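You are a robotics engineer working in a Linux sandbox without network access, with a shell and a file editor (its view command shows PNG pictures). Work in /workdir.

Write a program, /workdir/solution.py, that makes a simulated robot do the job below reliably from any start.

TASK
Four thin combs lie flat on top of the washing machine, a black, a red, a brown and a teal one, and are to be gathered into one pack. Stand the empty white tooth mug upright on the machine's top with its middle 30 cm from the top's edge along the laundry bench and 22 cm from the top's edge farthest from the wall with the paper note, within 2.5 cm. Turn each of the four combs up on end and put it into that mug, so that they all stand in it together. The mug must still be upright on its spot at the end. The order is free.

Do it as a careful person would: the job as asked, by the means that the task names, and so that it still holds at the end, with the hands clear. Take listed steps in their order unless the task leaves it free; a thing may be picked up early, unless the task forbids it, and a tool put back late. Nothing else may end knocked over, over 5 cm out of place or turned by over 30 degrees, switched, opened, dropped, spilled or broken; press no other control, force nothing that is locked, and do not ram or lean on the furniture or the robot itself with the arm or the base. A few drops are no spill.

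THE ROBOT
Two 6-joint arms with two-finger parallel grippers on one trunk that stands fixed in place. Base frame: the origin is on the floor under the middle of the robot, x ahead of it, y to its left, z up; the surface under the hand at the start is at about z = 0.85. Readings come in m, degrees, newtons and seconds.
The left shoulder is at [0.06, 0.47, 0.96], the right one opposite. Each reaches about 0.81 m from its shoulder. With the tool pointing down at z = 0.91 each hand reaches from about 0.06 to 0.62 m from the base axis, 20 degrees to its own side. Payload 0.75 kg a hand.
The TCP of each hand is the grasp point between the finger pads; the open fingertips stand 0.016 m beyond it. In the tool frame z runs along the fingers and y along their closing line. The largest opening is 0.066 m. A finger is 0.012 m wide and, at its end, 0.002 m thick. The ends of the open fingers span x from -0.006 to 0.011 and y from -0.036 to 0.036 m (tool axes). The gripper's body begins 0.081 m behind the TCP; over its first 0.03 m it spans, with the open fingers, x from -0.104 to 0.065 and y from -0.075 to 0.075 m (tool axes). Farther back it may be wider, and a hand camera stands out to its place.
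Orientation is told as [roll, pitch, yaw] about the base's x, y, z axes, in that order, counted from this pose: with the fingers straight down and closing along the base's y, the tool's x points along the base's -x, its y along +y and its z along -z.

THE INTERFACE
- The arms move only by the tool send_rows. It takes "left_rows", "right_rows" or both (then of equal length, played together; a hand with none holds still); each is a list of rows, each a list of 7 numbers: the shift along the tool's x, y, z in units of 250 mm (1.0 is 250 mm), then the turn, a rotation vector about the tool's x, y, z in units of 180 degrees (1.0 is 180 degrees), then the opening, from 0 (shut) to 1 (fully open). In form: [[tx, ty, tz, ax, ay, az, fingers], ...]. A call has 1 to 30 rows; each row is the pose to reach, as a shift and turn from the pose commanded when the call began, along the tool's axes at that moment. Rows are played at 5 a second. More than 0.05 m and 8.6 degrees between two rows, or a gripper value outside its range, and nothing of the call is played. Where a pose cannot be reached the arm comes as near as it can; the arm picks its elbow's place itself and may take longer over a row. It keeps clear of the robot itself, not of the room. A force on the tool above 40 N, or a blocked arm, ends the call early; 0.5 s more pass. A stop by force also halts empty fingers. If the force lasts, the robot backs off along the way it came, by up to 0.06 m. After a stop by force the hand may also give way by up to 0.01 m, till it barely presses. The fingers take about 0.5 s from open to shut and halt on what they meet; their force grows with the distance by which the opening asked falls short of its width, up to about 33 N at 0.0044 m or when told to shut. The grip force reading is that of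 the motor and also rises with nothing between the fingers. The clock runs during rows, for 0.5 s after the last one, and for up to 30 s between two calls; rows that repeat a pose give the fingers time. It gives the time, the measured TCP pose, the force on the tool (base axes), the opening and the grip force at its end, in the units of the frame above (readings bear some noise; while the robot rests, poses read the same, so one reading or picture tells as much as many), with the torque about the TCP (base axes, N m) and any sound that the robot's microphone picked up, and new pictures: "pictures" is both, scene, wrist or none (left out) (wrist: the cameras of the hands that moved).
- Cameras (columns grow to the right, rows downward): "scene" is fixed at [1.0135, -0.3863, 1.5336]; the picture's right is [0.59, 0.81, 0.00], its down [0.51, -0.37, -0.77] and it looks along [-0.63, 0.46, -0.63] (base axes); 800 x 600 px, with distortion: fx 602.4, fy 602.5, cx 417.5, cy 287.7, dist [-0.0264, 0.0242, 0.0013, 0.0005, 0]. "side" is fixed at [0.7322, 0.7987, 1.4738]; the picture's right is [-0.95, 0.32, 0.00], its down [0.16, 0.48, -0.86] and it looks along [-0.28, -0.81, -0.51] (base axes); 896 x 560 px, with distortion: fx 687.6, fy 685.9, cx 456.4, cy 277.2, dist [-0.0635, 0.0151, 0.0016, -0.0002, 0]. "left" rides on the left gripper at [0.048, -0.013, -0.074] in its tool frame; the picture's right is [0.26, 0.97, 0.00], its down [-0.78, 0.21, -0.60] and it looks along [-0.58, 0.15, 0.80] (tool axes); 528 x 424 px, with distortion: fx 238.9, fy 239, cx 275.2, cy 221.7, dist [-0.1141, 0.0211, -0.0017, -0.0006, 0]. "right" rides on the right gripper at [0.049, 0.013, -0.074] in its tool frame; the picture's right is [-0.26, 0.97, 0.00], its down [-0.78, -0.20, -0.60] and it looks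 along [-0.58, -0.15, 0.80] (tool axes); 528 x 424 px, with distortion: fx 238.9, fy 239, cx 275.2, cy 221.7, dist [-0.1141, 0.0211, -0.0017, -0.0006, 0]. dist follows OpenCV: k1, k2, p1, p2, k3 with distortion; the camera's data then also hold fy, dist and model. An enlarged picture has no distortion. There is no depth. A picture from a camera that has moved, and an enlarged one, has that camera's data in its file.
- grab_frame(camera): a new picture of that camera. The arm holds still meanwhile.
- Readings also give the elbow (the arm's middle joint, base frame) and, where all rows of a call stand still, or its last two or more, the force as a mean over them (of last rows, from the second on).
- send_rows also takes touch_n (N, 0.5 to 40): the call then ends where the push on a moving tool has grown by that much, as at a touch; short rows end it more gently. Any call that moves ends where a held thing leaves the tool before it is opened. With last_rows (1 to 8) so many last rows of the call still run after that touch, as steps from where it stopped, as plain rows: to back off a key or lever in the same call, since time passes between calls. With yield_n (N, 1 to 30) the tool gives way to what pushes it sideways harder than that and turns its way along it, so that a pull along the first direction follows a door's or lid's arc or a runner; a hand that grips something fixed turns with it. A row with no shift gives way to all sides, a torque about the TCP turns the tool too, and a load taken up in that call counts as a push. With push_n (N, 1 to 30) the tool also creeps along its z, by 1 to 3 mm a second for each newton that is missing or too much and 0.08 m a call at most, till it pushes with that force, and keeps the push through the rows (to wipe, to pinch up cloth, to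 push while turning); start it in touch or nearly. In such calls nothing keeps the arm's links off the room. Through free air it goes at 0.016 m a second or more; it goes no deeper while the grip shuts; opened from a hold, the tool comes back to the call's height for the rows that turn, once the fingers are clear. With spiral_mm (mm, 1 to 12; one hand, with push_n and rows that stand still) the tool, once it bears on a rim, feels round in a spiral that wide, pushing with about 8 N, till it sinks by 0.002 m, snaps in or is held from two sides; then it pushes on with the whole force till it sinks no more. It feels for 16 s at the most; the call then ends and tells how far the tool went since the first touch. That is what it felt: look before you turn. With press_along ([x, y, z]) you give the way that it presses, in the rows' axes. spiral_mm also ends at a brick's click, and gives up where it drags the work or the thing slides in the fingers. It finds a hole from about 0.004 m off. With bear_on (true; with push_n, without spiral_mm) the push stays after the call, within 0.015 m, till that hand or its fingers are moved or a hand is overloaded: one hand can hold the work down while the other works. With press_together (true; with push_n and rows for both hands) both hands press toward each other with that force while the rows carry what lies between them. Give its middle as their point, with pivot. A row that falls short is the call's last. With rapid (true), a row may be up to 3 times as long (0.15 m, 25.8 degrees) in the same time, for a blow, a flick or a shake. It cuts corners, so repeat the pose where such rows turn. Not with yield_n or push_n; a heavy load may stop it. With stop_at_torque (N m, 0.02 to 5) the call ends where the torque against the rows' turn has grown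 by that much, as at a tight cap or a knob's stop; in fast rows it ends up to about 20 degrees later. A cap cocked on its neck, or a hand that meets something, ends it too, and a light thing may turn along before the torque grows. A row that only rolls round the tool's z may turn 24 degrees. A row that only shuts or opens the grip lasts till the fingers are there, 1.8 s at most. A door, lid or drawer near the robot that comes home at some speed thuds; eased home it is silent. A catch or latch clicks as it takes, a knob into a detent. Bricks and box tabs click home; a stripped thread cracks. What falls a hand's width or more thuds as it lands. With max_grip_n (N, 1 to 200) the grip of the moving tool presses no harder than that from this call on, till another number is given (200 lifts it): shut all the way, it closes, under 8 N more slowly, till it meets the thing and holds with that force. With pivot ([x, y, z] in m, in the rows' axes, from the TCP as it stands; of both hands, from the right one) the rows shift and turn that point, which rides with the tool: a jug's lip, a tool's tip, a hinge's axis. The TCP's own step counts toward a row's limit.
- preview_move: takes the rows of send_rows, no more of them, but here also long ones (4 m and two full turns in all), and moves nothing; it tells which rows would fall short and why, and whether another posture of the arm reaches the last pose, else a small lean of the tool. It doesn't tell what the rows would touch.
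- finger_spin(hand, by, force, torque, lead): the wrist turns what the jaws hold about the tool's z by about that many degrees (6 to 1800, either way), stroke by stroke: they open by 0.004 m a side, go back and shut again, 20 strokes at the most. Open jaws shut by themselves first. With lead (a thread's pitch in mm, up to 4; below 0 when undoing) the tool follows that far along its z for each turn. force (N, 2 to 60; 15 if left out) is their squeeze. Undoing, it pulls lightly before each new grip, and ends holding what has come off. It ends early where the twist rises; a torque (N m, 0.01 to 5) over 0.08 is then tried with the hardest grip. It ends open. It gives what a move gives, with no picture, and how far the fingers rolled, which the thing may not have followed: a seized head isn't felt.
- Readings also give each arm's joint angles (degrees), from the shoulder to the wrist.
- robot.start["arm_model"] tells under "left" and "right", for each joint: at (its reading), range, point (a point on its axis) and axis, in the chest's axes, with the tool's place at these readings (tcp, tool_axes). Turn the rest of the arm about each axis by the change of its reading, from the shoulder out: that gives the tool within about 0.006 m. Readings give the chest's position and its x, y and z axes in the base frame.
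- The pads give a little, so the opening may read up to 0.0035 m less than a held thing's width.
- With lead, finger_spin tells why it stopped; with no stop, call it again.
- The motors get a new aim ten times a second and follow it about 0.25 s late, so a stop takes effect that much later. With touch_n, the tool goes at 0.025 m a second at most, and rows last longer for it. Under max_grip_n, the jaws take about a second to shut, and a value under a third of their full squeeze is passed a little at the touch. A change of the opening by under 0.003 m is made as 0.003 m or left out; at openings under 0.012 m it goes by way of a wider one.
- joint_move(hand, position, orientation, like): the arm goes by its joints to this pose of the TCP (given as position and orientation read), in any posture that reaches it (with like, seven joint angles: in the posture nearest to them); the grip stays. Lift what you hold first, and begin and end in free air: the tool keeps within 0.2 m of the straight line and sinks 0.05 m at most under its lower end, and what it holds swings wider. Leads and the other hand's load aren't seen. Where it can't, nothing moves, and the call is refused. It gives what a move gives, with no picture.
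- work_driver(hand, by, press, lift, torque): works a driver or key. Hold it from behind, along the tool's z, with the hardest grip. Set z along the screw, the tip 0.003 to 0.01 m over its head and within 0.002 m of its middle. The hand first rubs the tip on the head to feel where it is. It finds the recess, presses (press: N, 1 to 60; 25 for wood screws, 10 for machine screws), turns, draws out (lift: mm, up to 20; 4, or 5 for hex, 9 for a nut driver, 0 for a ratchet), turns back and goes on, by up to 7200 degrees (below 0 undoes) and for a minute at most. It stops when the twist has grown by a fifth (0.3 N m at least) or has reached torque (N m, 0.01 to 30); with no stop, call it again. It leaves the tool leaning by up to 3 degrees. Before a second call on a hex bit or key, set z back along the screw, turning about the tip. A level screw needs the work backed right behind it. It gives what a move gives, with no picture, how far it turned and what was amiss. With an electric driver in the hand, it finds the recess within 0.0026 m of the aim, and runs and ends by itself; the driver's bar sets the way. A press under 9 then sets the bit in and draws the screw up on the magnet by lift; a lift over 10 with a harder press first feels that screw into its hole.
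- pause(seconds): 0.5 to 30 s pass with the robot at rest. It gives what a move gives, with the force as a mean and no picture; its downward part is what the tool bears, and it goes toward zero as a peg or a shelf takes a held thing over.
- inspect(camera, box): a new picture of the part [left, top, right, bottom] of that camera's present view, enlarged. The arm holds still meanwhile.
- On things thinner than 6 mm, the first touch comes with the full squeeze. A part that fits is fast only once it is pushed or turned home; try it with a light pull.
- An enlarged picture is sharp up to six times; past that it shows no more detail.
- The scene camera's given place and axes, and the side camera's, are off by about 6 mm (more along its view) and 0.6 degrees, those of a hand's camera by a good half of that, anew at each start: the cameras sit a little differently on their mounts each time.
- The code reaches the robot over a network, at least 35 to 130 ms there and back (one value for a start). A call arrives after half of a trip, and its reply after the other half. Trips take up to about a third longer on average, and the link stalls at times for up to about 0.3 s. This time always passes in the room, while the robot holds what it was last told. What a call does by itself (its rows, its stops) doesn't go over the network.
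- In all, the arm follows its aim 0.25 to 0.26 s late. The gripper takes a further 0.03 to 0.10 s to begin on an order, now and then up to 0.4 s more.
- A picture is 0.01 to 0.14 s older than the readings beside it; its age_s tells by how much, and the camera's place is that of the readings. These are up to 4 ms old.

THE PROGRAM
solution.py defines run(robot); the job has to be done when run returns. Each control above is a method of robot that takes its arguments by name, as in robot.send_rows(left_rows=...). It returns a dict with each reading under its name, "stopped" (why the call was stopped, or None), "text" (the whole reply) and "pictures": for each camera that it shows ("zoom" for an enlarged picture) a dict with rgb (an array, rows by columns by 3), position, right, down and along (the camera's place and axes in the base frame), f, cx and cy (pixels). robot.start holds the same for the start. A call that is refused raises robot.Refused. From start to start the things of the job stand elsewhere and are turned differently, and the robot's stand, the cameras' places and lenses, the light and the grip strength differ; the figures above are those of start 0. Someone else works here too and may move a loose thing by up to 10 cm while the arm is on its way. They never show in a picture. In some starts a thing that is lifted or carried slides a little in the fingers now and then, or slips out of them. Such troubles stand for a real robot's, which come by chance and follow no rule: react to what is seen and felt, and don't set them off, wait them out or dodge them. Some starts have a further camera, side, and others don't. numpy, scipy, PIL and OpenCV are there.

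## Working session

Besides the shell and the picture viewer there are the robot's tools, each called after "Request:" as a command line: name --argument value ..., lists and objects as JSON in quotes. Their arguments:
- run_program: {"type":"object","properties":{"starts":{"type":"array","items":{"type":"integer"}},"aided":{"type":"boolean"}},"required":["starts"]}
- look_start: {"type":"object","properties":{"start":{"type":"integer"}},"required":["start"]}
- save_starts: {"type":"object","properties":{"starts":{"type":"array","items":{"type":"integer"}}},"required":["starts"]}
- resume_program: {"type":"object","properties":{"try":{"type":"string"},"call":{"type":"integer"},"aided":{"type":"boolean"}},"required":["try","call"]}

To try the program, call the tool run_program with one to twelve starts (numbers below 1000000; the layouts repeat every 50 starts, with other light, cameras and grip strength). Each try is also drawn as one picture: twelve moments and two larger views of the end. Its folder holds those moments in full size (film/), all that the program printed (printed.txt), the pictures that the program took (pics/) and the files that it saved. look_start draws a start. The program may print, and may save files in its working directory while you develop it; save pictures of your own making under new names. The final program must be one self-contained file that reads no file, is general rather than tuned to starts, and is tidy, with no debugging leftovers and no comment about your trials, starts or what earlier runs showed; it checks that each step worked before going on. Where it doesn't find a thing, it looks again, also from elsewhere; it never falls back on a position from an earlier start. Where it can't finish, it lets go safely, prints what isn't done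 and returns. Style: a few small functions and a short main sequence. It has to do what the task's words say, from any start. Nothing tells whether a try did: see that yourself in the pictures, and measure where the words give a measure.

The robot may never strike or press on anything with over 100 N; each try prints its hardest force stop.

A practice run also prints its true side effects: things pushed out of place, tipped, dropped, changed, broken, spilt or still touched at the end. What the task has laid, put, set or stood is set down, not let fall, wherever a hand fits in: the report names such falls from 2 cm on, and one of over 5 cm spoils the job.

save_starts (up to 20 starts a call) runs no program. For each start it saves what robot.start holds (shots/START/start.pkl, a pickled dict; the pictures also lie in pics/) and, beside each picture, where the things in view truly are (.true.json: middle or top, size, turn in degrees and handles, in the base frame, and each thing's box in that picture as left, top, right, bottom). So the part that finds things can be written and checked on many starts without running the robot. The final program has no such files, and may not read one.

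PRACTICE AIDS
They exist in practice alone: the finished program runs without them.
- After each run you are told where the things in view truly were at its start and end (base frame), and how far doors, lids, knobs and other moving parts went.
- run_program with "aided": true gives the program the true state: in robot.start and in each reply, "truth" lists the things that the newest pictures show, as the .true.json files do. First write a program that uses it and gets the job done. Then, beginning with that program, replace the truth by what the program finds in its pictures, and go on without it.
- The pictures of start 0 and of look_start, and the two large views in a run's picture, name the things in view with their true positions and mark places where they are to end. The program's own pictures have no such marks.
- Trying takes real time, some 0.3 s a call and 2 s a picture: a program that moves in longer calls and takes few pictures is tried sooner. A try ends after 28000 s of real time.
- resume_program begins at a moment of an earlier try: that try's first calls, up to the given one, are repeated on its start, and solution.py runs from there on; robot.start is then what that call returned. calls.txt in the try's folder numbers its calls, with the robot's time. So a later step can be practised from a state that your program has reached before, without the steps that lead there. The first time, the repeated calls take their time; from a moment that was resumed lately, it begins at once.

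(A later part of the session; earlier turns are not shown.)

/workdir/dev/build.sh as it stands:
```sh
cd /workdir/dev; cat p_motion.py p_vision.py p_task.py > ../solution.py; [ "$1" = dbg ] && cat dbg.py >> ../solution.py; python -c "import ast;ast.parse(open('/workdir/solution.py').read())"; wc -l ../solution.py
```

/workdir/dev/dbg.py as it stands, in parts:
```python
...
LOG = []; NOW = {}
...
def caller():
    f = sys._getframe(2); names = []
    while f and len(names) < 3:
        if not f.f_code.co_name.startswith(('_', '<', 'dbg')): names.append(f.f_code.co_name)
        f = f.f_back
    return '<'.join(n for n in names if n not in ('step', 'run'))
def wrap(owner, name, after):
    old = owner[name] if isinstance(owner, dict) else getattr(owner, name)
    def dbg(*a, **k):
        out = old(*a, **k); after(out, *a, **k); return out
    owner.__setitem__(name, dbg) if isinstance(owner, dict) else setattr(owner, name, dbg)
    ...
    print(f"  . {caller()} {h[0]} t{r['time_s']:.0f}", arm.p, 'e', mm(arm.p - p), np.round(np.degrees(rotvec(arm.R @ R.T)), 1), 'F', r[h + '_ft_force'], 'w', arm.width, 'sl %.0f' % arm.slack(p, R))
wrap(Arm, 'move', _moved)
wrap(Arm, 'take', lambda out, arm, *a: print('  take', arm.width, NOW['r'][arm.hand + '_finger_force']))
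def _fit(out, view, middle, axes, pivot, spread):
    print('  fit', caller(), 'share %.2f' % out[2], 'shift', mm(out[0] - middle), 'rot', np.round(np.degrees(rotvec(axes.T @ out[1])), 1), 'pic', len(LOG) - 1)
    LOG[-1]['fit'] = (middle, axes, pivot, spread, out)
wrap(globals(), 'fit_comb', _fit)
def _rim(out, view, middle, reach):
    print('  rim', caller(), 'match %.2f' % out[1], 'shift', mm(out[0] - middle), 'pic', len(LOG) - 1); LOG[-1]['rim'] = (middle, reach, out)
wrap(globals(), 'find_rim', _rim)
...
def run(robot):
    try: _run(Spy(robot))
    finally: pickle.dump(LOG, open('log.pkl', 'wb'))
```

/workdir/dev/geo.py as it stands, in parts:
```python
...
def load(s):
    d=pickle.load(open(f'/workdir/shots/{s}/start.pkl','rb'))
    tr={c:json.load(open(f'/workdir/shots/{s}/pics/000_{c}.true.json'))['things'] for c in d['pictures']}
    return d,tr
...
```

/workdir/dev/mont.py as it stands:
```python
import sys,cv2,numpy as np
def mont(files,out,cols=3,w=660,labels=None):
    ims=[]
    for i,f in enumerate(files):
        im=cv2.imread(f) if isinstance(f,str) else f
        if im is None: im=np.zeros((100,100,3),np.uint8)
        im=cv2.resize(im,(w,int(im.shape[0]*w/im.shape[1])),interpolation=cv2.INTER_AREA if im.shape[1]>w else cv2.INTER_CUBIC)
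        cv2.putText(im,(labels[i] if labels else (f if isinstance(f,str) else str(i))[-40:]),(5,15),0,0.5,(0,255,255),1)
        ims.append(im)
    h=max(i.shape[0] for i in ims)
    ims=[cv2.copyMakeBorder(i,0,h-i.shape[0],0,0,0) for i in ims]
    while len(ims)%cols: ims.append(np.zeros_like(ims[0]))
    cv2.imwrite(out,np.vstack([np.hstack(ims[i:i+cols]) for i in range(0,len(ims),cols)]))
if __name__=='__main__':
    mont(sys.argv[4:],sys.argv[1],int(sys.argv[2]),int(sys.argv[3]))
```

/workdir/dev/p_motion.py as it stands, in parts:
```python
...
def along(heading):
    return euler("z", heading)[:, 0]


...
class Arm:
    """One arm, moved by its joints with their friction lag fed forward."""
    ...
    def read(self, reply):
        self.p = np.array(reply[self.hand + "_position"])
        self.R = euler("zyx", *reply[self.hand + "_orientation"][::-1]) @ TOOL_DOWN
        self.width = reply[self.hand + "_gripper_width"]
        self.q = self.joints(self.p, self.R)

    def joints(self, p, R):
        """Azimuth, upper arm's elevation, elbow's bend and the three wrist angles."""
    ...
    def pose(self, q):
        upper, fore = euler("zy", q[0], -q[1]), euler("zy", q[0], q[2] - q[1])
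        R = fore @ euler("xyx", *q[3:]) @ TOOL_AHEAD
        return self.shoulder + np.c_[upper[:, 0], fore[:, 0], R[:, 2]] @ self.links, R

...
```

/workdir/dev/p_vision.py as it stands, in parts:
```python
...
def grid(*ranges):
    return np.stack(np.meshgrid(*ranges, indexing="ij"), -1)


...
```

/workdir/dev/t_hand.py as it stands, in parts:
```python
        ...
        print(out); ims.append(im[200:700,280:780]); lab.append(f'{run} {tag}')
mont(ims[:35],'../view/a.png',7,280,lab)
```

View /workdir/runs/009_start0/film.png

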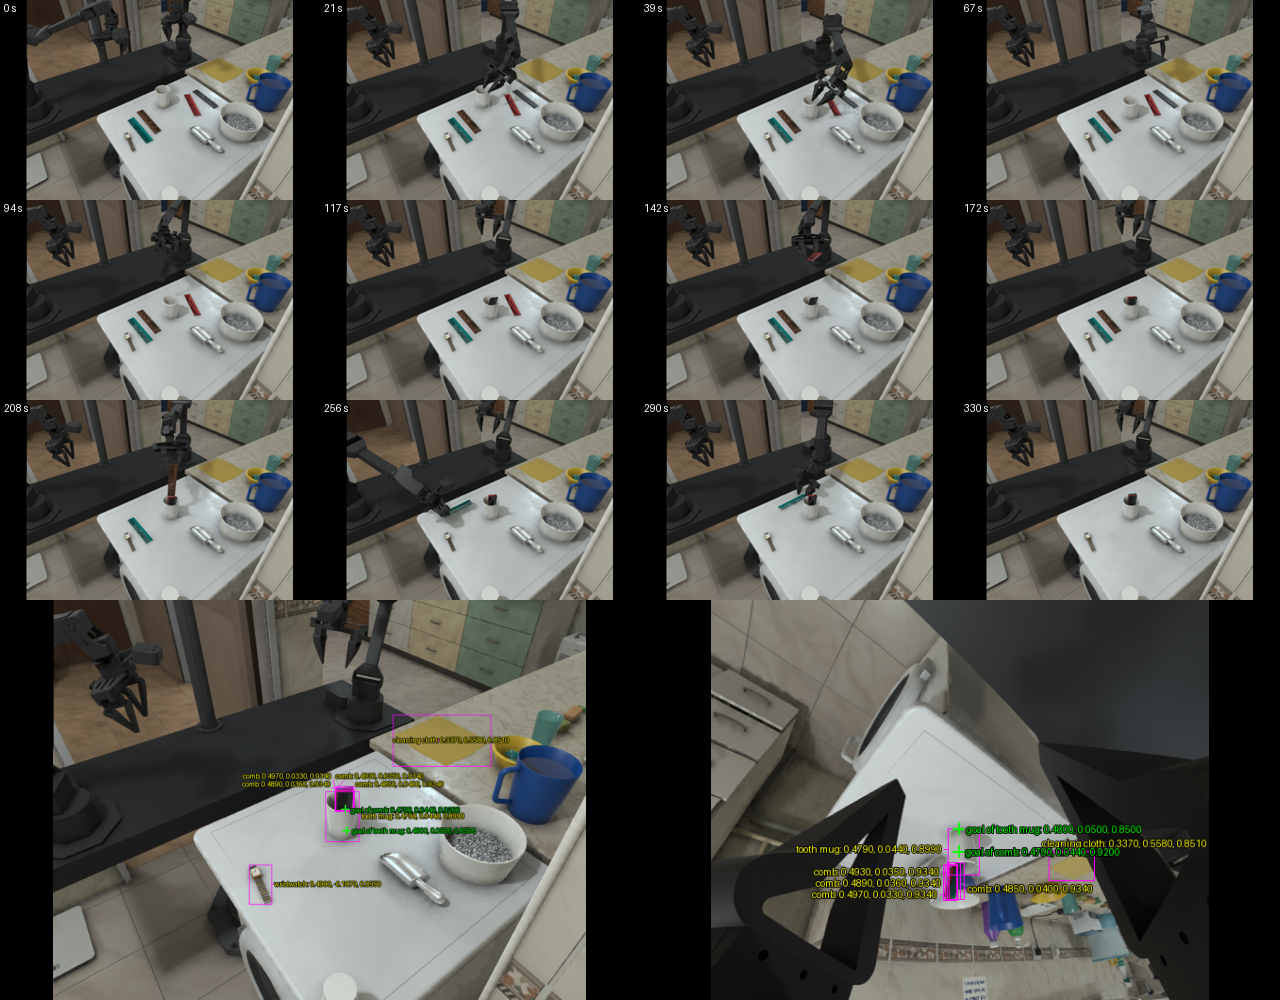

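```bash
cd /workdir; head -75 runs/009_start0/printed.txt | cut -c1-190; echo ...; grep -v '^  \. ' runs/009_start0/printed.txt | tail -n +18 | cut -c1-220 | grep -v true
```

```text
  . swing<park<park l t3 [0.171 0.251 1.119] e [ 0.6  1.2 -1.1] [ 0.1 -1.  -0. ] F [3.9, -7.7, 8.9] w 0.0659 sl 35
  . swing<park<park r t6 [ 0.172 -0.252  1.12 ] e [ 1.7 -2.4 -0.1] [ 0.  -0.8 -0.1] F [5.2, 6.1, 7.5] w 0.0659 sl 35
SURVEY t6 spot [0.484 0.042] mug [-87.  11.] ['black 0.97 0.491,0.256 177', 'brown 0.98 0.452,-0.066 0', 'red 0.97 0.486,0.171 156', 'teal 1.00 0.472,-0.126 0'] [] pic 1
   true [' mug [0.392, 0.061, 0.899] y72 t0 f0.85', 'comb [0.444, -0.06, 0.852] y179 t0 f0.85', 'comb [0.465, -0.12, 0.852] y0 t0 f0.85', 'comb [0.478, 0.181, 0.852] y-23 t0 f0.85', 'comb [0
  . swing<move_mug l t16 [0.428 0.134 1.069] e [-0.4 -1.3 -0.8] [-0.   0.7 -0.3] F [-13.4, 7.3, -3.9] w 0.034 sl 56
  rim sight_mug<move_mug match 0.89 shift [ 2. 10.  0.] pic 2
  . settle<move_mug l t18 [0.437 0.072 0.985] e [6.9 4.9 3. ] [-0.2 -0.6  0.6] F [-5.2, 4.1, 1.7] w 0.034 sl 45
  . settle<move_mug l t19 [0.429 0.066 0.984] e [-0.5 -1.4  2. ] [-0.5  0.3  0.1] F [0.2, 0.8, 3.9] w 0.034 sl 45
  . settle<move_mug l t20 [0.431 0.065 0.983] e [ 0.6 -1.8  0.8] [-0.5  0.3  0.5] F [4.2, -2.0, 5.5] w 0.034 sl 45
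  rim sight_mug<move_mug match 0.70 shift [-6.5 -5.5  0. ] pic 3
  . settle<move_mug l t21 [0.423 0.061 0.973] e [-0.1 -0.   1. ] [-0.1 -0.6 -0.5] F [3.9, -2.1, 6.3] w 0.034 sl 43
  . move_mug l t23 [0.423 0.061 0.944] e [-0.3 -0.6  1.7] [ 0.2 -0.1 -0.2] F [4.0, -2.0, 5.7] w 0.034 sl 40
  take 0.0057 32.9
  . move_mug l t26 [0.418 0.061 0.944] e [ -4.6   0.4 -17. ] [ 0.8  2.1 -0.1] F [-2.0, -0.4, -9.4] w 0.0055 sl 41
  . move_mug l t28 [0.507 0.051 0.956] e [-2.8  0.8 -5. ] [-0.   1.5  0.5] F [-20.1, 11.0, -3.5] w 0.0055 sl 34
  . touch_down<move_mug l t29 [0.508 0.05  0.948] e [-1.7 -0.4 -3.7] [ 0.2  0.4 -0.2] F [1.9, 0.3, 4.5] w 0.0055 sl 35
  . touch_down<move_mug l t30 [0.509 0.05  0.947] e [-0.7 -0.4 -1.4] [-0.1  0.4  0. ] F [3.4, -2.3, 3.0] w 0.0055 sl 36
  . touch_down<move_mug l t31 [0.51  0.051 0.944] e [ 0.2  1.6 -2.9] [0.4 0.1 0.1] F [-5.5, 3.3, -0.5] w 0.0055 sl 36
  . touch_down<move_mug l t32 [0.511 0.048 0.945] e [ 1.  -1.9  0.5] [-0.2 -0.3 -0. ] F [-15.3, 11.6, 0.5] w 0.0055 sl 36
  . touch_down<move_mug l t33 [0.511 0.049 0.943] e [ 1.  -1.4 -0.2] [-0.4  0.1  0.3] F [11.3, -7.3, 5.4] w 0.0055 sl 36
  . touch_down<move_mug l t34 [0.511 0.049 0.942] e [ 1.4 -1.1  1.7] [-0.6  0.3  0.4] F [14.1, -8.3, 8.2] w 0.0055 sl 36
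  . touch_down<move_mug l t35 [0.511 0.049 0.943] e [ 1.3 -1.3  3.8] [-0.8 -0.1  0.4] F [17.0, -9.4, 9.1] w 0.0055 sl 37
  . touch_down<move_mug l t36 [0.511 0.048 0.942] e [ 0.5 -1.9  0.8] [-0.4  0.  -0.3] F [-19.3, 12.6, -3.1] w 0.0055 sl 36
  . move_mug l t39 [0.51  0.045 0.961] e [ -0.3  -2.5 -10.6] [ 0.5  0.9 -0.3] F [-6.6, 4.0, -7.2] w 0.0344 sl 32
  . park<park l t40 [0.51  0.045 0.981] e [  0.4   0.3 -10.4] [0.5 0.6 0. ] F [-11.0, 6.9, -6.9] w 0.0344 sl 27
  . park<park l t42 [0.496 0.054 1.05 ] e [  2.5  -1.8 -20.1] [ 1.   1.5 -0.2] F [-1.9, 1.0, -8.3] w 0.0344 sl 20
  . swing<park<park l t49 [0.169 0.252 1.123] e [-0.6  1.8  3.3] [-1.1 -0.7  0.3] F [5.2, -7.8, 6.1] w 0.0659 sl 35
SURVEY t49 spot [0.484 0.042] mug [-5. -2.] ['black 0.97 0.491,0.256 177', 'brown 0.98 0.452,-0.066 0', 'teal 1.00 0.472,-0.126 0', 'red 0.97 0.486,0.171 156'] [] pic 5
   true [' mug [0.476, 0.046, 0.899] y80 t0 f0.85', 'comb [0.444, -0.06, 0.852] y179 t0 f0.85', 'comb [0.465, -0.12, 0.852] y0 t0 f0.85', 'comb [0.478, 0.181, 0.852] y-23 t0 f0.85', 'comb [0
  . swing<sight_spot l t59 [0.43  0.068 1.11 ] e [-1.1 -0.1 -0.6] [ 0.4 -0.  -0.3] F [-9.9, 11.8, -4.4] w 0.0659 sl 24
  . sight_spot l t60 [0.466 0.05  1.107] e [-0.2  2.1 -3.7] [0.3 0.7 0.3] F [-9.9, 14.5, -6.1] w 0.0659 sl 24
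  rim sight_mug<sight_spot match 0.93 shift [-1.  0.  0.] pic 6
PINCH black left heading 357 tilt 25 merit 31 direct
  . swing<pinch<stand_comb l t69 [0.397 0.261 1.066] e [ 0.1 -0.1 -4.1] [ 0.1  0.4 -0.2] F [10.3, -9.7, 3.7] w 0.0521 sl 52
  . pinch<stand_comb l t72 [0.401 0.259 0.955] e [ 3.6 -2.3  4.4] [-0.9 -0.3  0.3] F [0.9, -2.4, 7.2] w 0.0521 sl 35
  fit pinch<stand_comb share 1.00 shift [-2.6  3.7 -1.3] rot [ 1.5 -2.1 -2.4] pic 7
  . pinch<stand_comb l t74 [0.409 0.263 0.9  ] e [-1.6 -0.2  0.3] [-0.2 -0.1  0.2] F [1.5, -3.0, 8.1] w 0.0521 sl 27
  fit pinch<stand_comb share 1.00 shift [ 0.9 -0.6  2.6] rot [ 0.6  0.3 -0.4] pic 8
  . pinch<stand_comb l t75 [0.429 0.258 0.885] e [ 0.9 -3.3  0.3] [-0.2 -0.3 -0.6] F [-10.1, 6.0, 1.3] w 0.0521 sl 25
  . touch_down<pinch<stand_comb l t76 [0.428 0.262 0.874] e [0.  0.8 0.7] [ 0.   0.1 -0.2] F [3.0, -2.5, 6.6] w 0.0521 sl 23
  . touch_down<pinch<stand_comb l t77 [0.427 0.263 0.871] e [-0.3  1.9  0.6] [ 0.  -0.  -0.1] F [1.4, -2.7, 10.6] w 0.0519 sl 23
  . touch_down<pinch<stand_comb l t78 [0.428 0.262 0.871] e [0.6 1.2 2.4] [ 0.1 -0.  -0.3] F [-13.4, 9.9, 7.0] w 0.0517 sl 23
  . touch_down<pinch<stand_comb l t80 [0.43  0.261 0.871] e [2.2 0.  1. ] [-0.1 -0.1 -0.3] F [-11.8, 8.9, 2.2] w 0.0521 sl 23
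  take 0.0328 32.9
  . pinch<stand_comb l t82 [0.43  0.262 0.902] e [ 0.2  1.4 -4. ] [0.4 0.7 0.3] F [0.0, 1.7, -10.5] w 0.0328 sl 29
  . stand_comb l t84 [0.428 0.264 1.071] e [-1.9  2.3  0.7] [-0.1 -0.4  0.4] F [-0.6, -0.5, -9.0] w 0.0328 sl 55
  . swing<sight_held<stand_comb l t87 [0.374 0.106 1.107] e [ 3.3  3.1 -2.8] [0.7 0.  0.6] F [7.6, -12.9, 3.4] w 0.0328 sl 23
  . swing<sight_held<stand_comb l t95 [0.371 0.099 1.116] e [-0.4 -4.5  6.8] [-0.7 -0.8 -0.6] F [2.2, -5.1, -3.2] w 0.0328 sl 23
  fit sight_held<stand_comb share 0.92 shift [ 5.1 -2.3  3.1] rot [-0.1  0.2  0.5] pic 9
  . settle<stand_comb l t98 [0.456 0.053 1.103] e [-0.9  1.5 -3.5] [ 0.8 -0.3  0.2] F [-9.4, 11.9, -3.3] w 0.0328 sl 19
  . settle<stand_comb l t99 [0.457 0.051 1.106] e [ 0.7 -0.6  0. ] [ 0.   0.1 -0.1] F [-10.8, 11.7, -3.3] w 0.0328 sl 19
  rim sight_mug<stand_comb match 0.66 shift [-3.5  0.   0. ] pic 10
  . stand_comb l t100 [0.455 0.052 1.102] e [ 1.9  0.4 -4.3] [0.1 0.5 0.8] F [11.5, -12.8, 1.7] w 0.0328 sl 19
  . stand_comb l t102 [0.457 0.049 1.069] e [-0.8  0.8 -1.9] [-0.   0.4  0.3] F [0.5, -3.7, 6.5] w 0.0328 sl 17
  . stand_comb l t103 [0.464 0.047 1.035] e [ 1.1  0.8 -0.9] [ 0.1 -0.1 -0.3] F [-0.7, -2.7, 3.8] w 0.0328 sl 16
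  . stand_comb l t105 [0.467 0.043 1.001] e [-0.1 -0.   0.6] [ 0.1 -0.1  0.1] F [0.0, -1.8, 4.5] w 0.0328 sl 14
  . stand_comb l t108 [0.426 0.065 1.036] e [ 1.5 -3.3 -4.4] [0.2 0.3 0.1] F [9.3, -12.8, -2.3] w 0.0458 sl 18
  . park<park l t110 [0.425 0.065 1.067] e [-0.9 -0.4  1. ] [-0.2 -0.  -0.2] F [1.1, 1.6, -8.3] w 0.0458 sl 22
  . park<park l t110 [0.425 0.065 1.071] e [0.1 0.5 1. ] [-0.  -0.   0.1] F [0.0, 0.9, -8.7] w 0.0458 sl 22
  . swing<park<park l t118 [0.17  0.252 1.121] e [0.3 2.2 0.8] [-1.  -0.6 -0.1] F [4.8, -8.2, 6.1] w 0.0657 sl 35
SURVEY t118 spot [0.484 0.042] mug [-4. -3.] ['brown 0.98 0.452,-0.066 0', 'teal 1.00 0.472,-0.126 0', 'red 0.97 0.486,0.171 156'] ['black'] pic 13
   true [' mug [0.476, 0.045, 0.899] y81 t0 f0.85', 'comb [0.444, -0.06, 0.852] y179 t0 f0.85', 'comb [0.465, -0.12, 0.852] y0 t0 f0.85', 'comb [0.478, 0.181, 0.852] y-23 t0 f0.85', 'comb [0
PINCH red left heading 336 tilt 25 merit 31 direct
  . swing<pinch<stand_comb l t123 [0.398 0.209 1.072] e [-2.  -0.6  2.2] [-0.4  0.1 -0.2] F [-9.7, 8.7, -5.7] w 0.0517 sl 56
  . pinch<stand_comb l t126 [0.401 0.208 0.951] e [ 1.2 -1.1  0.6] [-0.5 -0.1  0. ] F [1.9, -2.9, 6.1] w 0.0517 sl 34
  fit pinch<stand_comb share 1.00 shift [-6.9  2.9 -1.4] rot [ 1.5 -1.5 -2. ] pic 14
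  . pinch<stand_comb l t128 [0.409 0.203 0.901] e [ 1.1 -0.7  0.1] [0.3 0.1 0.2] F [2.8, -2.1, 6.9] w 0.0517 sl 24
  fit pinch<stand_comb share 1.00 shift [ 1.  -1.8  1.6] rot [ 0.5  0.  -0.4] pic 15
  . pinch<stand_comb l t129 [0.425 0.193 0.887] e [ 1.6 -2.1  1.8] [-0.3 -0.6 -0.9] F [-10.0, 7.7, 1.4] w 0.0517 sl 22
  . touch_down<pinch<stand_comb l t130 [0.422 0.197 0.872] e [-1.6  2.4 -2.1] [0.4 0.2 0.1] F [2.8, -2.7, 6.3] w 0.0517 sl 20
  . touch_down<pinch<stand_comb l t131 [0.423 0.195 0.871] e [-0.8  0.4 -0.4] [-0.   0.4  0.3] F [-10.3, 7.6, 1.8] w 0.0517 sl 20
  . touch_down<pinch<stand_comb l t132 [0.423 0.195 0.87 ] e [-0.7  0.1  1.2] [-0.   0.2  0.2] F [4.6, -3.9, 9.7] w 0.0517 sl 19
  . touch_down<pinch<stand_comb l t133 [0.423 0.195 0.87 ] e [-0.6 -0.   3.1] [-0.1  0.1  0.1] F [2.9, -1.9, 14.6] w 0.0514 sl 19
  . touch_down<pinch<stand_comb l t134 [0.423 0.195 0.87 ] e [-0.7 -0.   1. ] [-0.3 -0.1  0.2] F [5.8, -5.0, 12.5] w 0.0514 sl 19
  take 0.033 32.8
...
  fit pinch<stand_comb share 1.00 shift [-6.9  2.9 -1.4] rot [ 1.5 -1.5 -2. ] pic 14
  fit pinch<stand_comb share 1.00 shift [ 1.  -1.8  1.6] rot [ 0.5  0.  -0.4] pic 15
  take 0.033 32.8
  fit sight_held<stand_comb share 0.94 shift [ 4.  -1.2 -1.1] rot [-0.4 -0.6  0.6] pic 16
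  rim sight_mug<stand_comb match 0.65 shift [-4.   1.5  0. ] pic 17
SURVEY t173 spot [0.484 0.042] mug [-1. -3.] ['brown 0.98 0.452,-0.066 0', 'teal 1.00 0.472,-0.126 0'] ['black', 'red'] pic 20
PINCH brown left heading 0 tilt 40 merit 25 direct
  fit pinch<stand_comb share 1.00 shift [-7.3 -8.3  2.1] rot [ 0.1 -2.2 -4.1] pic 21
  fit pinch<stand_comb share 1.00 shift [-0.1  0.3  4.3] rot [-1.   0.1 -0.3] pic 22
  take 0.0328 33.8
  fit sight_held<stand_comb share 0.84 shift [ 4.4  0.  -0.8] rot [ 0.  -1.3 -0.9] pic 23
  rim sight_mug<stand_comb match 0.37 shift [ 0.5 -0.5  0. ] pic 24
SURVEY t228 spot [0.484 0.042] mug [-1. -4.] ['teal 1.00 0.472,-0.126 0'] ['black', 'brown', 'red'] pic 27
PINCH teal right heading 0 tilt 30 merit 19 relay
  fit pinch<relay share 1.00 shift [-3.  17.  -1.4] rot [-0.  -1.6  2.4] pic 28
  fit pinch<relay share 1.00 shift [ 1.9 -0.5  3.5] rot [ 0.2 -0.   0.2] pic 29
  take 0.033 33.3
SURVEY t275 spot [0.484 0.042] mug [-1. -4.] ['teal 0.98 0.350,0.031 93'] ['black', 'brown', 'red'] pic 31
PINCH teal left heading 273 tilt 30 merit 31 direct
  fit pinch<stand_comb share 1.00 shift [ -7.8   2.9 -11.3] rot [ 2.4  1.4 -3. ] pic 32
  fit pinch<stand_comb share 1.00 shift [ 1.1  0.4 -0.9] rot [ 1.  -0.4 -0.4] pic 33
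  take 0.0328 33.1
  fit sight_held<stand_comb share 0.89 shift [ 8.7 -3.2 -4.1] rot [-0.3  3.4 -0.5] pic 34
  rim sight_mug<stand_comb match 0.42 shift [-0.5  1.   0. ] pic 35
SURVEY t330 spot [0.484 0.042] mug [-1. -4.] [] ['black', 'brown', 'red', 'teal'] pic 38
inside {'red', 'brown', 'black', 'teal'} mug off 0.004123105625617395
```

```bash
cd /workdir/dev; python - <<'E'
s=open('dbg.py').read()
s=s.replace("wrap(Arm, 'move', _moved)","""wrap(Arm, 'move', _moved)
MOVES = []
_play = Arm.play
def dbg_play(arm, poses, opening):
    e = dict(tag=caller(), hand=arm.hand, q0=arm.q, c0=arm.joints(*arm.command), aims=np.array([arm.joints(*p) for p in poses]), lag=arm.lag.copy(), w=arm.width); MOVES.append(e)
    try: return _play(arm, poses, opening)
    finally: e.update(q=arm.q, t=NOW['r']['time_s'], ang=NOW['r'][arm.hand + '_joint angles'], p=arm.p)
Arm.play = dbg_play""")
s=s.replace("finally: pickle.dump(LOG, open('log.pkl', 'wb'))","finally: pickle.dump(LOG, open('log.pkl', 'wb')); pickle.dump(MOVES, open('moves.pkl', 'wb')); print('\\n' * 3 + ' ' * 2600)")
open('dbg.py','w').write(s)
E
sh build.sh dbg
```

```text
781 ../solution.py
```

Request:
run_program --starts '[1,2,4,6]' --aided true

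```text
start 1: the program ran to its end; ended at 462 s after 290 calls; force stops 0; side effects: none; picture: runs/010_start1/film.png
truly, at the start (base frame, m): tooth mug middle [0.396, 0.011, 0.899], turned 160.0 degrees; washing machine top top [0.65, 0.11, 0.85], turned -90.0 degrees; comb middle [0.416, -0.17, 0.852], turned 0.0 degrees; comb middle [0.437, -0.083, 0.852], turned -176.0 degrees; comb middle [0.471, 0.115, 0.852], turned -151.0 degrees; comb middle [0.495, 0.221, 0.852], turned 2.0 degrees; wristwatch middle [0.449, -0.237, 0.855], turned 170.0 degrees
truly, at the end (base frame, m): tooth mug middle [0.538, -0.003, 0.899], turned 162.0 degrees; washing machine top top [0.65, 0.11, 0.85], turned -90.0 degrees; comb middle [0.553, 0.005, 0.934], turned -155.0 degrees; comb middle [0.557, 0.007, 0.934], turned 25.0 degrees; comb middle [0.548, 0.002, 0.934], turned 25.0 degrees; comb middle [0.547, -0.004, 0.935], turned 13.0 degrees; wristwatch middle [0.449, -0.237, 0.855], turned 170.0 degrees; cleaning cloth middle [0.387, 0.508, 0.851], its own corners [[0.271, 0.617, 0.851], [0.277, 0.399, 0.851], [0.497, 0.404, 0.851], [0.491, 0.622, 0.851]], 100% lying open
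truly, parts that move: washing machine soap drawer slides from 0 (shut) to 200 (open) mm: 0 at the start, 0 to 0 on the way, 0 at the end

start 2: the program ran to its end; ended at 434 s after 269 calls; force stops 0; side effects: none; picture: runs/010_start2/film.png
truly, at the start (base frame, m): tooth mug middle [0.398, 0.005, 0.899], turned -35.0 degrees; washing machine top top [0.65, 0.11, 0.85], turned -90.0 degrees; comb middle [0.451, -0.164, 0.852], turned 177.0 degrees; comb middle [0.449, -0.097, 0.852], turned 169.0 degrees; comb middle [0.472, 0.148, 0.852], turned 175.0 degrees; comb middle [0.494, 0.228, 0.852], turned -166.0 degrees; wristwatch middle [0.452, -0.237, 0.855], turned 170.0 degrees; washing machine soap drawer middle [0.427, -0.158, 0.742], slid to 0.0 (shut 0.0, open 0.2)
truly, at the end (base frame, m): tooth mug middle [0.531, -0.004, 0.899], turned -14.0 degrees; washing machine top top [0.65, 0.11, 0.85], turned -90.0 degrees; comb middle [0.545, 0.005, 0.934], turned 29.0 degrees; comb middle [0.55, 0.007, 0.934], turned 29.0 degrees; comb middle [0.538, -0.001, 0.934], turned -154.0 degrees; comb middle [0.542, 0.002, 0.934], turned -151.0 degrees; wristwatch middle [0.452, -0.237, 0.855], turned 170.0 degrees; cleaning cloth middle [0.387, 0.508, 0.851], its own corners [[0.271, 0.617, 0.851], [0.277, 0.399, 0.851], [0.497, 0.404, 0.851], [0.491, 0.622, 0.851]], 100% lying open
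truly, parts that move: washing machine soap drawer slides from 0 (shut) to 200 (open) mm: 0 at the start, 0 to 0 on the way, 0 at the end

start 4: the program ran to its end; ended at 458 s after 288 calls; force stops 0; side effects: none; picture: runs/010_start4/film.png
truly, at the start (base frame, m): tooth mug middle [0.395, 0.062, 0.899], turned -91.0 degrees; washing machine top top [0.7, 0.16, 0.85], turned -90.0 degrees; comb middle [0.57, -0.116, 0.852], turned 3.0 degrees; comb middle [0.534, -0.05, 0.852], turned 0.0 degrees; comb middle [0.539, 0.216, 0.852], turned 161.0 degrees; comb middle [0.569, 0.32, 0.852], turned -10.0 degrees; wristwatch middle [0.567, -0.187, 0.855], turned 170.0 degrees
truly, at the end (base frame, m): tooth mug middle [0.586, 0.046, 0.899], turned -93.0 degrees; washing machine top top [0.7, 0.16, 0.85], turned -90.0 degrees; comb middle [0.597, 0.04, 0.934], turned -26.0 degrees; comb middle [0.592, 0.043, 0.934], turned -26.0 degrees; comb middle [0.601, 0.039, 0.934], turned -26.0 degrees; comb middle [0.605, 0.036, 0.934], turned 154.0 degrees

start 6: the program ran to its end; ended at 417 s after 261 calls; force stops 0; side effects: none; picture: runs/010_start6/film.png
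truly, at the start (base frame, m): tooth mug middle [0.436, -0.003, 0.899], turned 134.0 degrees; washing machine top top [0.65, 0.11, 0.85], turned -90.0 degrees; comb middle [0.503, -0.17, 0.852], turned 0.0 degrees; comb middle [0.532, -0.108, 0.852], turned -178.0 degrees; comb middle [0.497, 0.145, 0.852], turned -12.0 degrees; comb middle [0.508, 0.241, 0.852], turned -172.0 degrees; wristwatch middle [0.536, -0.237, 0.855], turned 170.0 degrees
truly, at the end (base frame, m): tooth mug middle [0.54, 0.003, 0.899], turned 136.0 degrees; washing machine top top [0.65, 0.11, 0.85], turned -90.0 degrees; comb middle [0.557, 0.016, 0.933], turned -149.0 degrees; comb middle [0.554, 0.013, 0.933], turned 31.0 degrees; comb middle [0.547, 0.008, 0.937], turned 31.0 degrees; comb middle [0.55, 0.01, 0.933], turned -149.0 degrees; cleaning cloth middle [0.387, 0.508, 0.851], its own corners [[0.271, 0.617, 0.851], [0.277, 0.399, 0.851], [0.497, 0.404, 0.851], [0.491, 0.622, 0.851]], 100% lying open
```

```bash
cd /workdir/dev; cat > brief.py <<'E'
import sys,re,glob
for d in sys.argv[1:]:
    print('==',d)
    out=''
    for l in open(d+'/printed.txt'):
        l=l.rstrip()
        if not l.strip() or l.startswith(('  . ','   true')): continue
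        if l.startswith('SURVEY'):
            m=re.match(r'SURVEY (t\d+) spot \[.*?\] mug (\[.*?\]|None) \[(.*?)\] ',l); cs=re.findall(r"'(\w+) ([\d.]+)",m[3]); out+=f"\n{m[1]} mug{m[2]} "+' '.join(c[:3]+v[1:] for c,v in cs)
        elif l.startswith('PINCH'): w=l.split(); out+=f' | {w[1]} {w[2][0]} h{w[4]} t{w[6]} m{w[8]} {w[9][0]}'
        elif l.startswith('  fit'): out+=' f'+re.search(r'share ([\d.]+)',l)[1]
        elif l.startswith('  rim'): m=re.search(r'match ([-\d.]+) shift \[(.*?)\]',l); out+=f' rim{m[1]}({",".join("%.0f"%float(x) for x in m[2].split()[:2])})'
        elif l.startswith('  take'): out+=' w%.1f'%(1000*float(l.split()[1]))
        else: out+='\n   !! '+l[:260]
    print(out.strip())
E
python brief.py ../runs/010_start*
cat > t_lag.py <<'E'
from lib import *
for d in sys.argv[1:]:
    M=pickle.load(open(d+'/moves.pkl','rb'))
    for e in M:
        if 'move_mug' in e['tag'] or e['t']<50:
            dq=e['q']-e['q0']
            print(e['hand'][0],'%3.0f'%e['t'],e['tag'][:26].ljust(26),'dq',dq.round(1),'off',(e['aims'][-1]-e['q']).round(2),'lag',e['lag'][:,1:3].T.ravel().round(1))
E
python t_lag.py ../runs/010_start1 | head -34
```

```text
== ../runs/010_start1
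t6 mug[-135.   14.] bla.96 bro.98 tea.99 red.91 rim0.73(2,0) rim0.52(-0,-2) w8.5
t45 mug[ 7. -4.] bro.99 bla.96 red.91 tea.00 rim1.13(0,-6) | brown r h3 t30 m31 d f1.00 f1.00 w32.6 f0.86 rim0.72(-0,-1)
t116 mug[ 6. -2.] bla.96 red.91 tea.00 | teal r h0 t30 m31 d f1.00 f1.00 w33.0 f0.94 rim0.50(2,-2)
t175 mug[ 7. -2.] bla.96 red.91 | red r h30 t30 m24 d f1.00 f1.00
   !! Looking again: the right fingers shut to 0 mm
t199 mug[ 7. -2.] red.91 bla.96 | red r h30 t30 m24 d f1.00 f1.00
   !! Looking again: the right fingers shut to 0 mm
t223 mug[ 7. -2.] bla.96 red.91 | red r h30 t30 m24 d f1.00 f1.00
   !! Looking again: the right fingers shut to 0 mm
t251 mug[ 7. -2.] bla.96 red.91 | red r h30 t30 m24 d f1.00 f1.00
   !! Looking again: the right fingers shut to 0 mm
t275 mug[ 7. -3.] bla.96 red.91 | red r h30 t30 m24 d f1.00 f1.00
   !! Looking again: the right fingers shut to 0 mm
t301 mug[ 7. -2.] bla.96 red.91 | red r h30 t45 m27 d f1.00 f1.00 w32.6 f0.86 rim0.47(-2,2)
t357 mug[ 8. -2.] bla.96 | black l h3 t30 m19 r f1.00 f1.00 w32.6
t405 mug[ 8. -1.] bla.95 | black r h87 t30 m31 d f1.00 f1.00 w32.6 f0.92 rim0.47(0,-4)
t462 mug[ 7. -2.] 
   !! inside {'red', 'brown', 'black', 'teal'} mug off 0.007280109889280678
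== ../runs/010_start2
t6 mug[-132.    5.] bla.90 bro.97 tea.99 red.95 rim0.77(-7,-2) rim0.50(2,-0) w8.4
t44 mug[ 9. -6.] bla.91 red.95 tea.99 bro.97 rim0.75(-6,6) rim0.36(-2,-4) w6.0
t83 mug[ 0. -5.] bla.90 bro.97 red.95 tea.99 rim0.79(-10,10) | brown r h348 t30 m31 d f1.00 f1.00 w32.9 f0.94 rim0.50(-2,0)
t155 mug[-1. -2.] bla.90 red.92 tea.99 | teal r h357 t30 m31 d f1.00 f1.00 w32.9 f0.94 rim0.51(0,-2)
t210 mug[ 1. -3.] bla.90 red.92 | black l h15 t30 m19 r f1.00 f0.62
   !! Looking again: the black comb is not where it was seen
t231 mug[ 2. -4.] bla.87 red.92 | black l h15 t30 m19 r f1.00 f1.00 w32.9
t274 mug[ 1. -3.] bla.97 red.92 | black r h87 t30 m31 d f1.00 f0.98 w32.9 f0.87 rim0.52(-1,-1)
t331 mug[ 0. -3.] red.92 | red l h354 t30 m19 r f1.00 f1.00 w32.9
t375 mug[ 1. -3.] red.97 | red r h90 t30 m31 d f1.00 f0.97 w32.9 f0.94 rim0.54(-1,-1)
t434 mug[ 0. -3.] 
   !! inside {'black', 'teal', 'brown', 'red'} mug off 0.0029999999999997815
== ../runs/010_start4
t6 mug[-187.   13.] bro.95 bla.85 red.95 tea.98 rim0.77(11,16) rim0.49(0,0) w7.0
t48 mug[11.  7.] bro.96 bla.85 red.88 tea.97 rim0.60(0,14) rim0.62(0,-4) w3.7
t93 mug[ 4. -5.] bro.95 bla.86 tea.97 red.88 rim1.02(2,19) | black l h351 t25 m31 d f1.00 f1.00 w32.8 f0.92 rim0.71(-2,1)
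t166 mug[ 5. -6.] bro.96 tea.97 red.88 | red l h342 t25 m31 d f1.00 f1.00 w33.0 f0.94 rim0.50(-4,2)
t226 mug[ 6. -6.] bro.95 tea.97 | teal r h3 t30 m19 r f1.00 f1.00 w33.0
t270 mug[ 6. -6.] bro.96 tea.99 | teal l h270 t30 m31 d f1.00 f1.00 w33.0 f0.95 rim0.52(-2,1)
t328 mug[ 6. -5.] bro.96 | brown r h0 t35 m18 r f1.00 f1.00 w33.0
t374 mug[ 6. -5.] bro.97 | brown l h267 t30 m31 d f1.00 f1.00
   !! Looking again: the left fingers shut to 0 mm
t398 mug[ 6. -5.] bro.97 | brown l h267 t30 m31 d f1.00 f1.00 w33.0 f0.92 rim0.68(-3,0)
t458 mug[ 5. -5.] 
   !! inside {'teal', 'red', 'brown', 'black'} mug off 0.007071067811865481
== ../runs/010_start6
t6 mug[-93.  -3.] bla.96 bro.98 red.98 tea.99 rim0.82(-10,-2) rim0.42(-2,4) w6.1
t47 mug[9. 4.] bla.97 bro.97 red.98 tea.99 rim0.83(-18,2) | brown r h3 t30 m31 d f1.00 f1.00
   !! Looking again: the right fingers shut to 0 mm
t86 mug[9. 3.] bla.97 bro.97 red.98 tea.99 | teal r h0 t30 m31 d f1.00 f1.00 w32.8 f0.96 rim0.56(-1,-1)
t142 mug[9. 5.] bla.97 bro.98 red.97 | brown r h3 t30 m31 d f1.00 f1.00 w33.0 f0.88 rim0.52(1,-2)
t200 mug[7. 8.] bla.96 red.97 | black l h6 t30 m19 r f1.00 f1.00 w33.0
t250 mug[8. 7.] bla.98 red.97 | black r h93 t30 m31 d f0.90 f1.00 w33.0 f0.91 rim0.45(2,-5)
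t310 mug[8. 6.] red.97 | red l h348 t30 m19 r f1.00 f1.00 w32.8
t358 mug[9. 5.] red.98 | red r h90 t30 m31 d f0.92 f1.00 w32.8 f0.89 rim0.42(2,-2)
t417 mug[8. 7.] 
   !! inside {'black', 'teal', 'red', 'brown'} mug off 0.010630145812734974
l   3 move<swing<park            dq [ -4.7  49.7  64.1   2.1 -30.2  55.5] off [ 0.22  0.33  0.34 -0.17 -0.27  0.75] lag [-0.7  0.7 -0.7  0.7]
r   6 move<swing<park            dq [  3.9  54.9  67.8  -1.9 -28.8 -56.2] off [-0.18  0.37  0.07  0.17  0.14 -0.73] lag [-0.7  0.7 -0.7  0.7]
l  15 move<swing<move_mug        dq [ -6.7 -38.  -18.5  40.  -25.3 114.4] off [ 0.1  -0.63 -0.51  0.09 -0.71  0.61] lag [-0.7  0.3 -0.7  0.3]
l  17 move<settle<move_mug       dq [  8.3 -12.7  -1.1   3.4 -14.9  -2.8] off [ 0.3  -0.69 -0.45  0.31 -0.42 -0.28] lag [-0.6  0.3 -0.5  0.3]
l  18 move<settle<move_mug       dq [ 0.2 -0.1 -0.   0.3  0.6  0.5] off [ 0.25 -0.64  0.41  0.21  0.11  0.35] lag [-0.7  0.3 -0.5  0.3]
l  19 move<settle<move_mug       dq [-0.1 -1.1  0.3  0.7 -1.  -1.9] off [-0.04 -0.58  0.59  0.41 -0.62 -0.3 ] lag [-0.7  0.3 -0.5  0.3]
l  21 move<move_mug              dq [ 0.  -1.8  2.7  3.8 -3.8 -5.3] off [-0.08 -0.91  0.77  0.43 -0.22 -0.17] lag [-0.6  0.3 -0.5  0.6]
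l  22 take<move_mug              dq [-0.1  0.1  0.4  0.7 -0.3 -0.4] off [-0.02 -0.97  0.36 -0.3   0.06  0.25] lag [-0.9  0.3 -0.5  0.8]
l  23 move<move_mug              dq [-0.   0.  -1.8 -3.6  2.5  4.5] off [-0.02  1.34 -1.13 -0.48  0.6   0.41] lag [-0.9  0.3 -0.5  0.8]
l  26 move<move_mug              dq [ 12.6 -17.2 -31.4 -13.8   3.   24.4] off [ 0.   -0.21 -0.27  0.3  -0.33 -0.29] lag [-0.9  0.3 -1.1  0.8]
l  27 move<touch_down<move_mug   dq [ 0.  -0.1  1.8  1.  -1.8 -1.1] off [-0.19  0.71  0.87  0.98 -0.49 -0.86] lag [-0.2  0.3 -0.3  0.8]
l  28 move<touch_down<move_mug   dq [-0.   0.   0.4  0.4 -0.2 -0.8] off [-0.17  0.52  0.83  0.85 -0.66 -0.39] lag [-0.2  0.3 -0.3  0.8]
l  29 move<touch_down<move_mug   dq [-0.1 -0.   0.2  0.8 -0.4 -0.8] off [-0.09  0.43  0.83  0.26 -0.51  0.19] lag [-0.2  0.3 -0.3  0.8]
l  30 move<touch_down<move_mug   dq [ 0.1  0.1  0.2  0.  -0.5  0.2] off [-0.14  0.37  0.85  0.25 -0.25 -0.37] lag [-0.2  0.3 -0.3  0.8]
l  31 move<touch_down<move_mug   dq [-0.1 -0.   0.1  0.6 -0.2 -0.8] off [-0.06 -0.36  0.91  0.05 -0.32  0.29] lag [-0.2  0.3 -0.3  0.8]
l  32 move<touch_down<move_mug   dq [ 0.  -0.2 -0.6 -1.   0.2  1. ] off [-0.08 -0.04  0.21  0.69 -0.37 -0.53] lag [-0.2  0.3 -0.3  0.8]
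l  34 release<move_mug           dq [ 0.   0.  -0.  -0.2  0.   0.2] off [-0.1  -0.04  0.25  0.92 -0.38 -0.72] lag [-0.2  0.3 -0.3  0.8]
l  35 move<move_mug              dq [ 0.1  0.  -3.1 -2.3  3.5  3.5] off [-0.06  1.41 -0.89  0.4   0.35 -0.14] lag [-0.2  0.3 -0.3  0.8]
l  36 move<park<park             dq [ 0.   0.1 -4.9 -2.2  4.6  3.5] off [-0.07  1.04 -0.3   0.43  0.08 -0.18] lag [-0.2  0.3 -0.9  0.8]
l  38 move<park<park             dq [ 0.1  3.2 -7.1 -3.4 10.3  6.7] off [-0.12  2.01 -0.73  0.34  0.38 -0.23] lag [-0.2  0.3 -0.9  0.8]
l  45 move<swing<park            dq [ -13.6   68.3   62.5  -25.5   23.6 -144.6] off [-0.28  0.43  0.22 -0.06  0.54 -0.34] lag [-0.2  1.5 -0.7  0.8]
```

```bash
cd /workdir/dev; grep -B9 'shut to 0' ../runs/010_start1/printed.txt | head -20 | cut -c1-170;  grep -B9 'shut to 0' ../runs/010_start4/printed.txt | cut -c1-170; grep -B9 'shut to 0' ../runs/010_start6/printed.txt | cut -c1-170
cat > t_lag2.py <<'E'
from lib import *
import matplotlib; matplotlib.use('Agg'); import matplotlib.pyplot as plt
runs=sys.argv[1:]
fig,ax=plt.subplots(len(runs),6,figsize=(19,3.1*len(runs)))
class Rb: pass
rb=Rb(); rb.start=geo.load(0)[0]; A={h:Arm(rb,h) for h in('left','right')}
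print(A['left'].links)
for i,d in enumerate(runs):
    for e in pickle.load(open(d+'/moves.pkl','rb')):
        if 'touch' in e['tag'] or 'take' in e['tag'] or 'release' in e['tag'] or len(e['aims'])<3: continue
        a=A[e['hand']]; q=e['q']; p,R=a.pose(q); out=along(q[0])
        w=(p-R[:,2]*a.links[2]-a.shoulder)@out; el=a.links[0]*np.cos(np.radians(q[1])); c=w+0.08*R[:,2]@out
        load=[c,c,c-el,q[4],R[:,2]@out,q[5]]
        dq=q-e['q0']; last=e['aims'][-1]-e['aims'][-2]
        for j in range(6):
            if abs(dq[j])>0.6 and dq[j]*last[j]>0 and abs(last[j])>0.1: ax[i,j].plot(load[j],e['aims'][-1,j]-q[j],'o' if e['hand']=='left' else 'x',color='r' if dq[j]>0 else 'b',ms=4)
    for j in range(6): ax[i,j].grid(); ax[i,j].set_title(f'{d[-7:]} j{j}')
plt.tight_layout(); plt.savefig('../view/a.png',dpi=80)
E
python t_lag2.py ../runs/010_start*
```

```text
  . swing<pinch<stand_comb r t181 [0.369 0.043 1.073] e [-0.6 -0.8  3.1] [-0.1 -0.4  0.1] F [-11.5, -22.6, -9.5] w 0.052 sl 12
  . pinch<stand_comb r t183 [0.379 0.062 0.945] e [ 1.1  0.6 -1.6] [-0.4 -0.2 -0.1] F [0.4, 2.5, 6.0] w 0.052 sl 30
  fit pinch<stand_comb share 1.00 shift [ 7.9 -4.7 -8.1] rot [-0.1  2.4 -0.7] pic 21
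  . pinch<stand_comb r t185 [0.411 0.074 0.905] e [-0.8  1.5  4.5] [ 0.4 -0.1 -0. ] F [-13.8, -23.9, -2.3] w 0.052 sl 18
  fit pinch<stand_comb share 1.00 shift [-2.3 -0.8 -2.4] rot [ 0.4 -0.   0.2] pic 22
  . pinch<stand_comb r t187 [0.428 0.082 0.885] e [-0.5 -0.1 -1.1] [-0.1  0.5 -0. ] F [-15.7, -26.0, -0.9] w 0.052 sl 9
  . touch_down<pinch<stand_comb r t188 [0.429 0.083 0.879] e [0.5 0.8 3.6] [ 0.2  0.4 -0.1] F [1.6, 5.3, 4.5] w 0.052 sl 11
  . touch_down<pinch<stand_comb r t189 [0.429 0.082 0.875] e [0.8 0.3 2.5] [ 0.3  0.5 -0.1] F [1.8, 5.7, 5.0] w 0.052 sl 11
  . touch_down<pinch<stand_comb r t190 [0.429 0.082 0.874] e [1.  0.1 0.6] [ 0.3  0.5 -0.1] F [-0.3, 0.4, 2.6] w 0.052 sl 11
Looking again: the right fingers shut to 0 mm
--
  . swing<pinch<stand_comb r t205 [0.368 0.042 1.07 ] e [-2.  -1.1 -0.3] [-0.   0.2  0.2] F [-9.7, -22.2, -9.3] w 0.0517 sl 12
  . pinch<stand_comb r t208 [0.379 0.062 0.947] e [1.  0.8 0.2] [-0.   0.2  0. ] F [1.4, 3.0, 6.3] w 0.0517 sl 30
  fit pinch<stand_comb share 1.00 shift [ 7.8 -4.5 -8.1] rot [-0.2  2.4 -0.7] pic 25
  . pinch<stand_comb r t210 [0.411 0.073 0.902] e [-1.2 -0.   1.2] [-0.1  0.3 -0.1] F [-13.4, -24.2, -1.8] w 0.0517 sl 18
  fit pinch<stand_comb share 1.00 shift [-2.5 -1.  -2.3] rot [ 0.4 -0.   0.2] pic 26
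  . pinch<stand_comb r t211 [0.427 0.081 0.886] e [-0.6 -0.6  0.4] [-0.3 -0.  -0.1] F [-13.9, -25.4, -1.4] w 0.0517 sl 9
  . touch_down<pinch<stand_comb r t212 [0.426 0.081 0.873] e [-1.6 -0.7 -1.9] [ 0.2  0.4 -0.4] F [1.9, 3.5, 5.7] w 0.0517 sl 11
  . touch_down<pinch<stand_comb r t213 [0.43  0.082 0.875] e [2.1 0.2 2.4] [-0.2 -0.2  0.1] F [-15.4, -27.1, -1.3] w 0.0517 sl 11
  . touch_down<pinch<stand_comb r t214 [0.427 0.083 0.871] e [-0.9  0.8 -2.5] [ 0.2  0.6 -0.4] F [8.1, 12.0, 3.7] w 0.0517 sl 11
  . swing<pinch<stand_comb l t380 [0.444 0.131 1.074] e [ 1.1 -3.2  4.2] [-0.5 -0.2  0.4] F [-16.5, 10.3, -8.5] w 0.0517 sl 40
  . pinch<stand_comb l t382 [0.444 0.134 0.951] e [1.4 0.2 3.8] [-0.6 -0.8  0.1] F [1.6, -1.4, 5.9] w 0.0517 sl 52
  fit pinch<stand_comb share 1.00 shift [-4.2 18.9 -5.9] rot [-0.9  2.1  0.1] pic 40
  . pinch<stand_comb l t384 [0.44  0.125 0.902] e [1.6 1.9 0.5] [-0.1  0.3  0.2] F [5.4, -0.5, 5.9] w 0.0517 sl 47
  fit pinch<stand_comb share 1.00 shift [-0.5  1.8 -1.6] rot [ 0.1 -0.1 -0.2] pic 41
  . pinch<stand_comb l t386 [0.434 0.107 0.883] e [-3.5  2.2 -4.3] [ 0.7  0.5 -0.4] F [-13.2, 10.1, 1.8] w 0.0517 sl 46
  . touch_down<pinch<stand_comb l t387 [0.438 0.104 0.876] e [ 0.3 -0.7  0.1] [ 0.2 -0.1  0. ] F [-2.3, 0.8, 4.2] w 0.0517 sl 44
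  . touch_down<pinch<stand_comb l t388 [0.44  0.103 0.875] e [ 2.3 -1.5  2.4] [-0.1 -0.6  0. ] F [3.0, -2.2, 6.8] w 0.0517 sl 44
  . touch_down<pinch<stand_comb l t389 [0.437 0.104 0.875] e [-0.5 -0.1  0.3] [ 0.1  0.1 -0.1] F [5.5, -5.3, -1.9] w 0.0517 sl 44
Looking again: the left fingers shut to 0 mm
  . swing<pinch<stand_comb r t68 [ 0.45  -0.12   1.059] e [  1.2   1.9 -11.3] [-0.6  0.7 -0.1] F [15.7, 16.3, 5.2] w 0.052 sl 42
  . pinch<stand_comb r t70 [ 0.449 -0.12   0.95 ] e [0.1 2.2 3.1] [ 0.5 -0.5  0.2] F [2.2, 1.9, 6.4] w 0.052 sl 45
  fit pinch<stand_comb share 1.00 shift [-12.6  -3.6  -1.2] rot [-0.9  0.7 -2.5] pic 7
  . pinch<stand_comb r t72 [ 0.463 -0.118  0.903] e [-0.1  1.3 -0.9] [0.  0.1 0.1] F [-11.5, -13.1, 0.2] w 0.052 sl 42
  fit pinch<stand_comb share 1.00 shift [ 0.3  1.1 -0. ] rot [-0.  -0.3  0. ] pic 8
  . pinch<stand_comb r t73 [ 0.484 -0.118  0.889] e [ 0.6 -0.5 -0.1] [-0.3  0.3 -0.1] F [-13.8, -13.5, 1.7] w 0.052 sl 41
  . touch_down<pinch<stand_comb r t74 [ 0.484 -0.115  0.883] e [1.3 2.6 4.4] [ 0.3 -0.1 -0.1] F [2.4, 3.4, 5.5] w 0.052 sl 40
  . touch_down<pinch<stand_comb r t75 [ 0.485 -0.115  0.88 ] e [1.7 3.  4.5] [ 0.2 -0.3 -0. ] F [4.0, 4.2, 4.9] w 0.052 sl 39
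  . touch_down<pinch<stand_comb r t76 [ 0.484 -0.116  0.878] e [ 1.2  2.3 -0.4] [ 0.3 -0.1 -0.3] F [6.5, 8.3, -5.0] w 0.052 sl 40
Looking again: the right fingers shut to 0 mmTraceback (most recent call last):
  File "/workdir/dev/t_lag2.py", line 2, in <module>
    import matplotlib; matplotlib.use('Agg'); import matplotlib.pyplot as plt
    ^^^^^^^^^^^^^^^^^
ModuleNotFoundError: No module named 'matplotlib'
```

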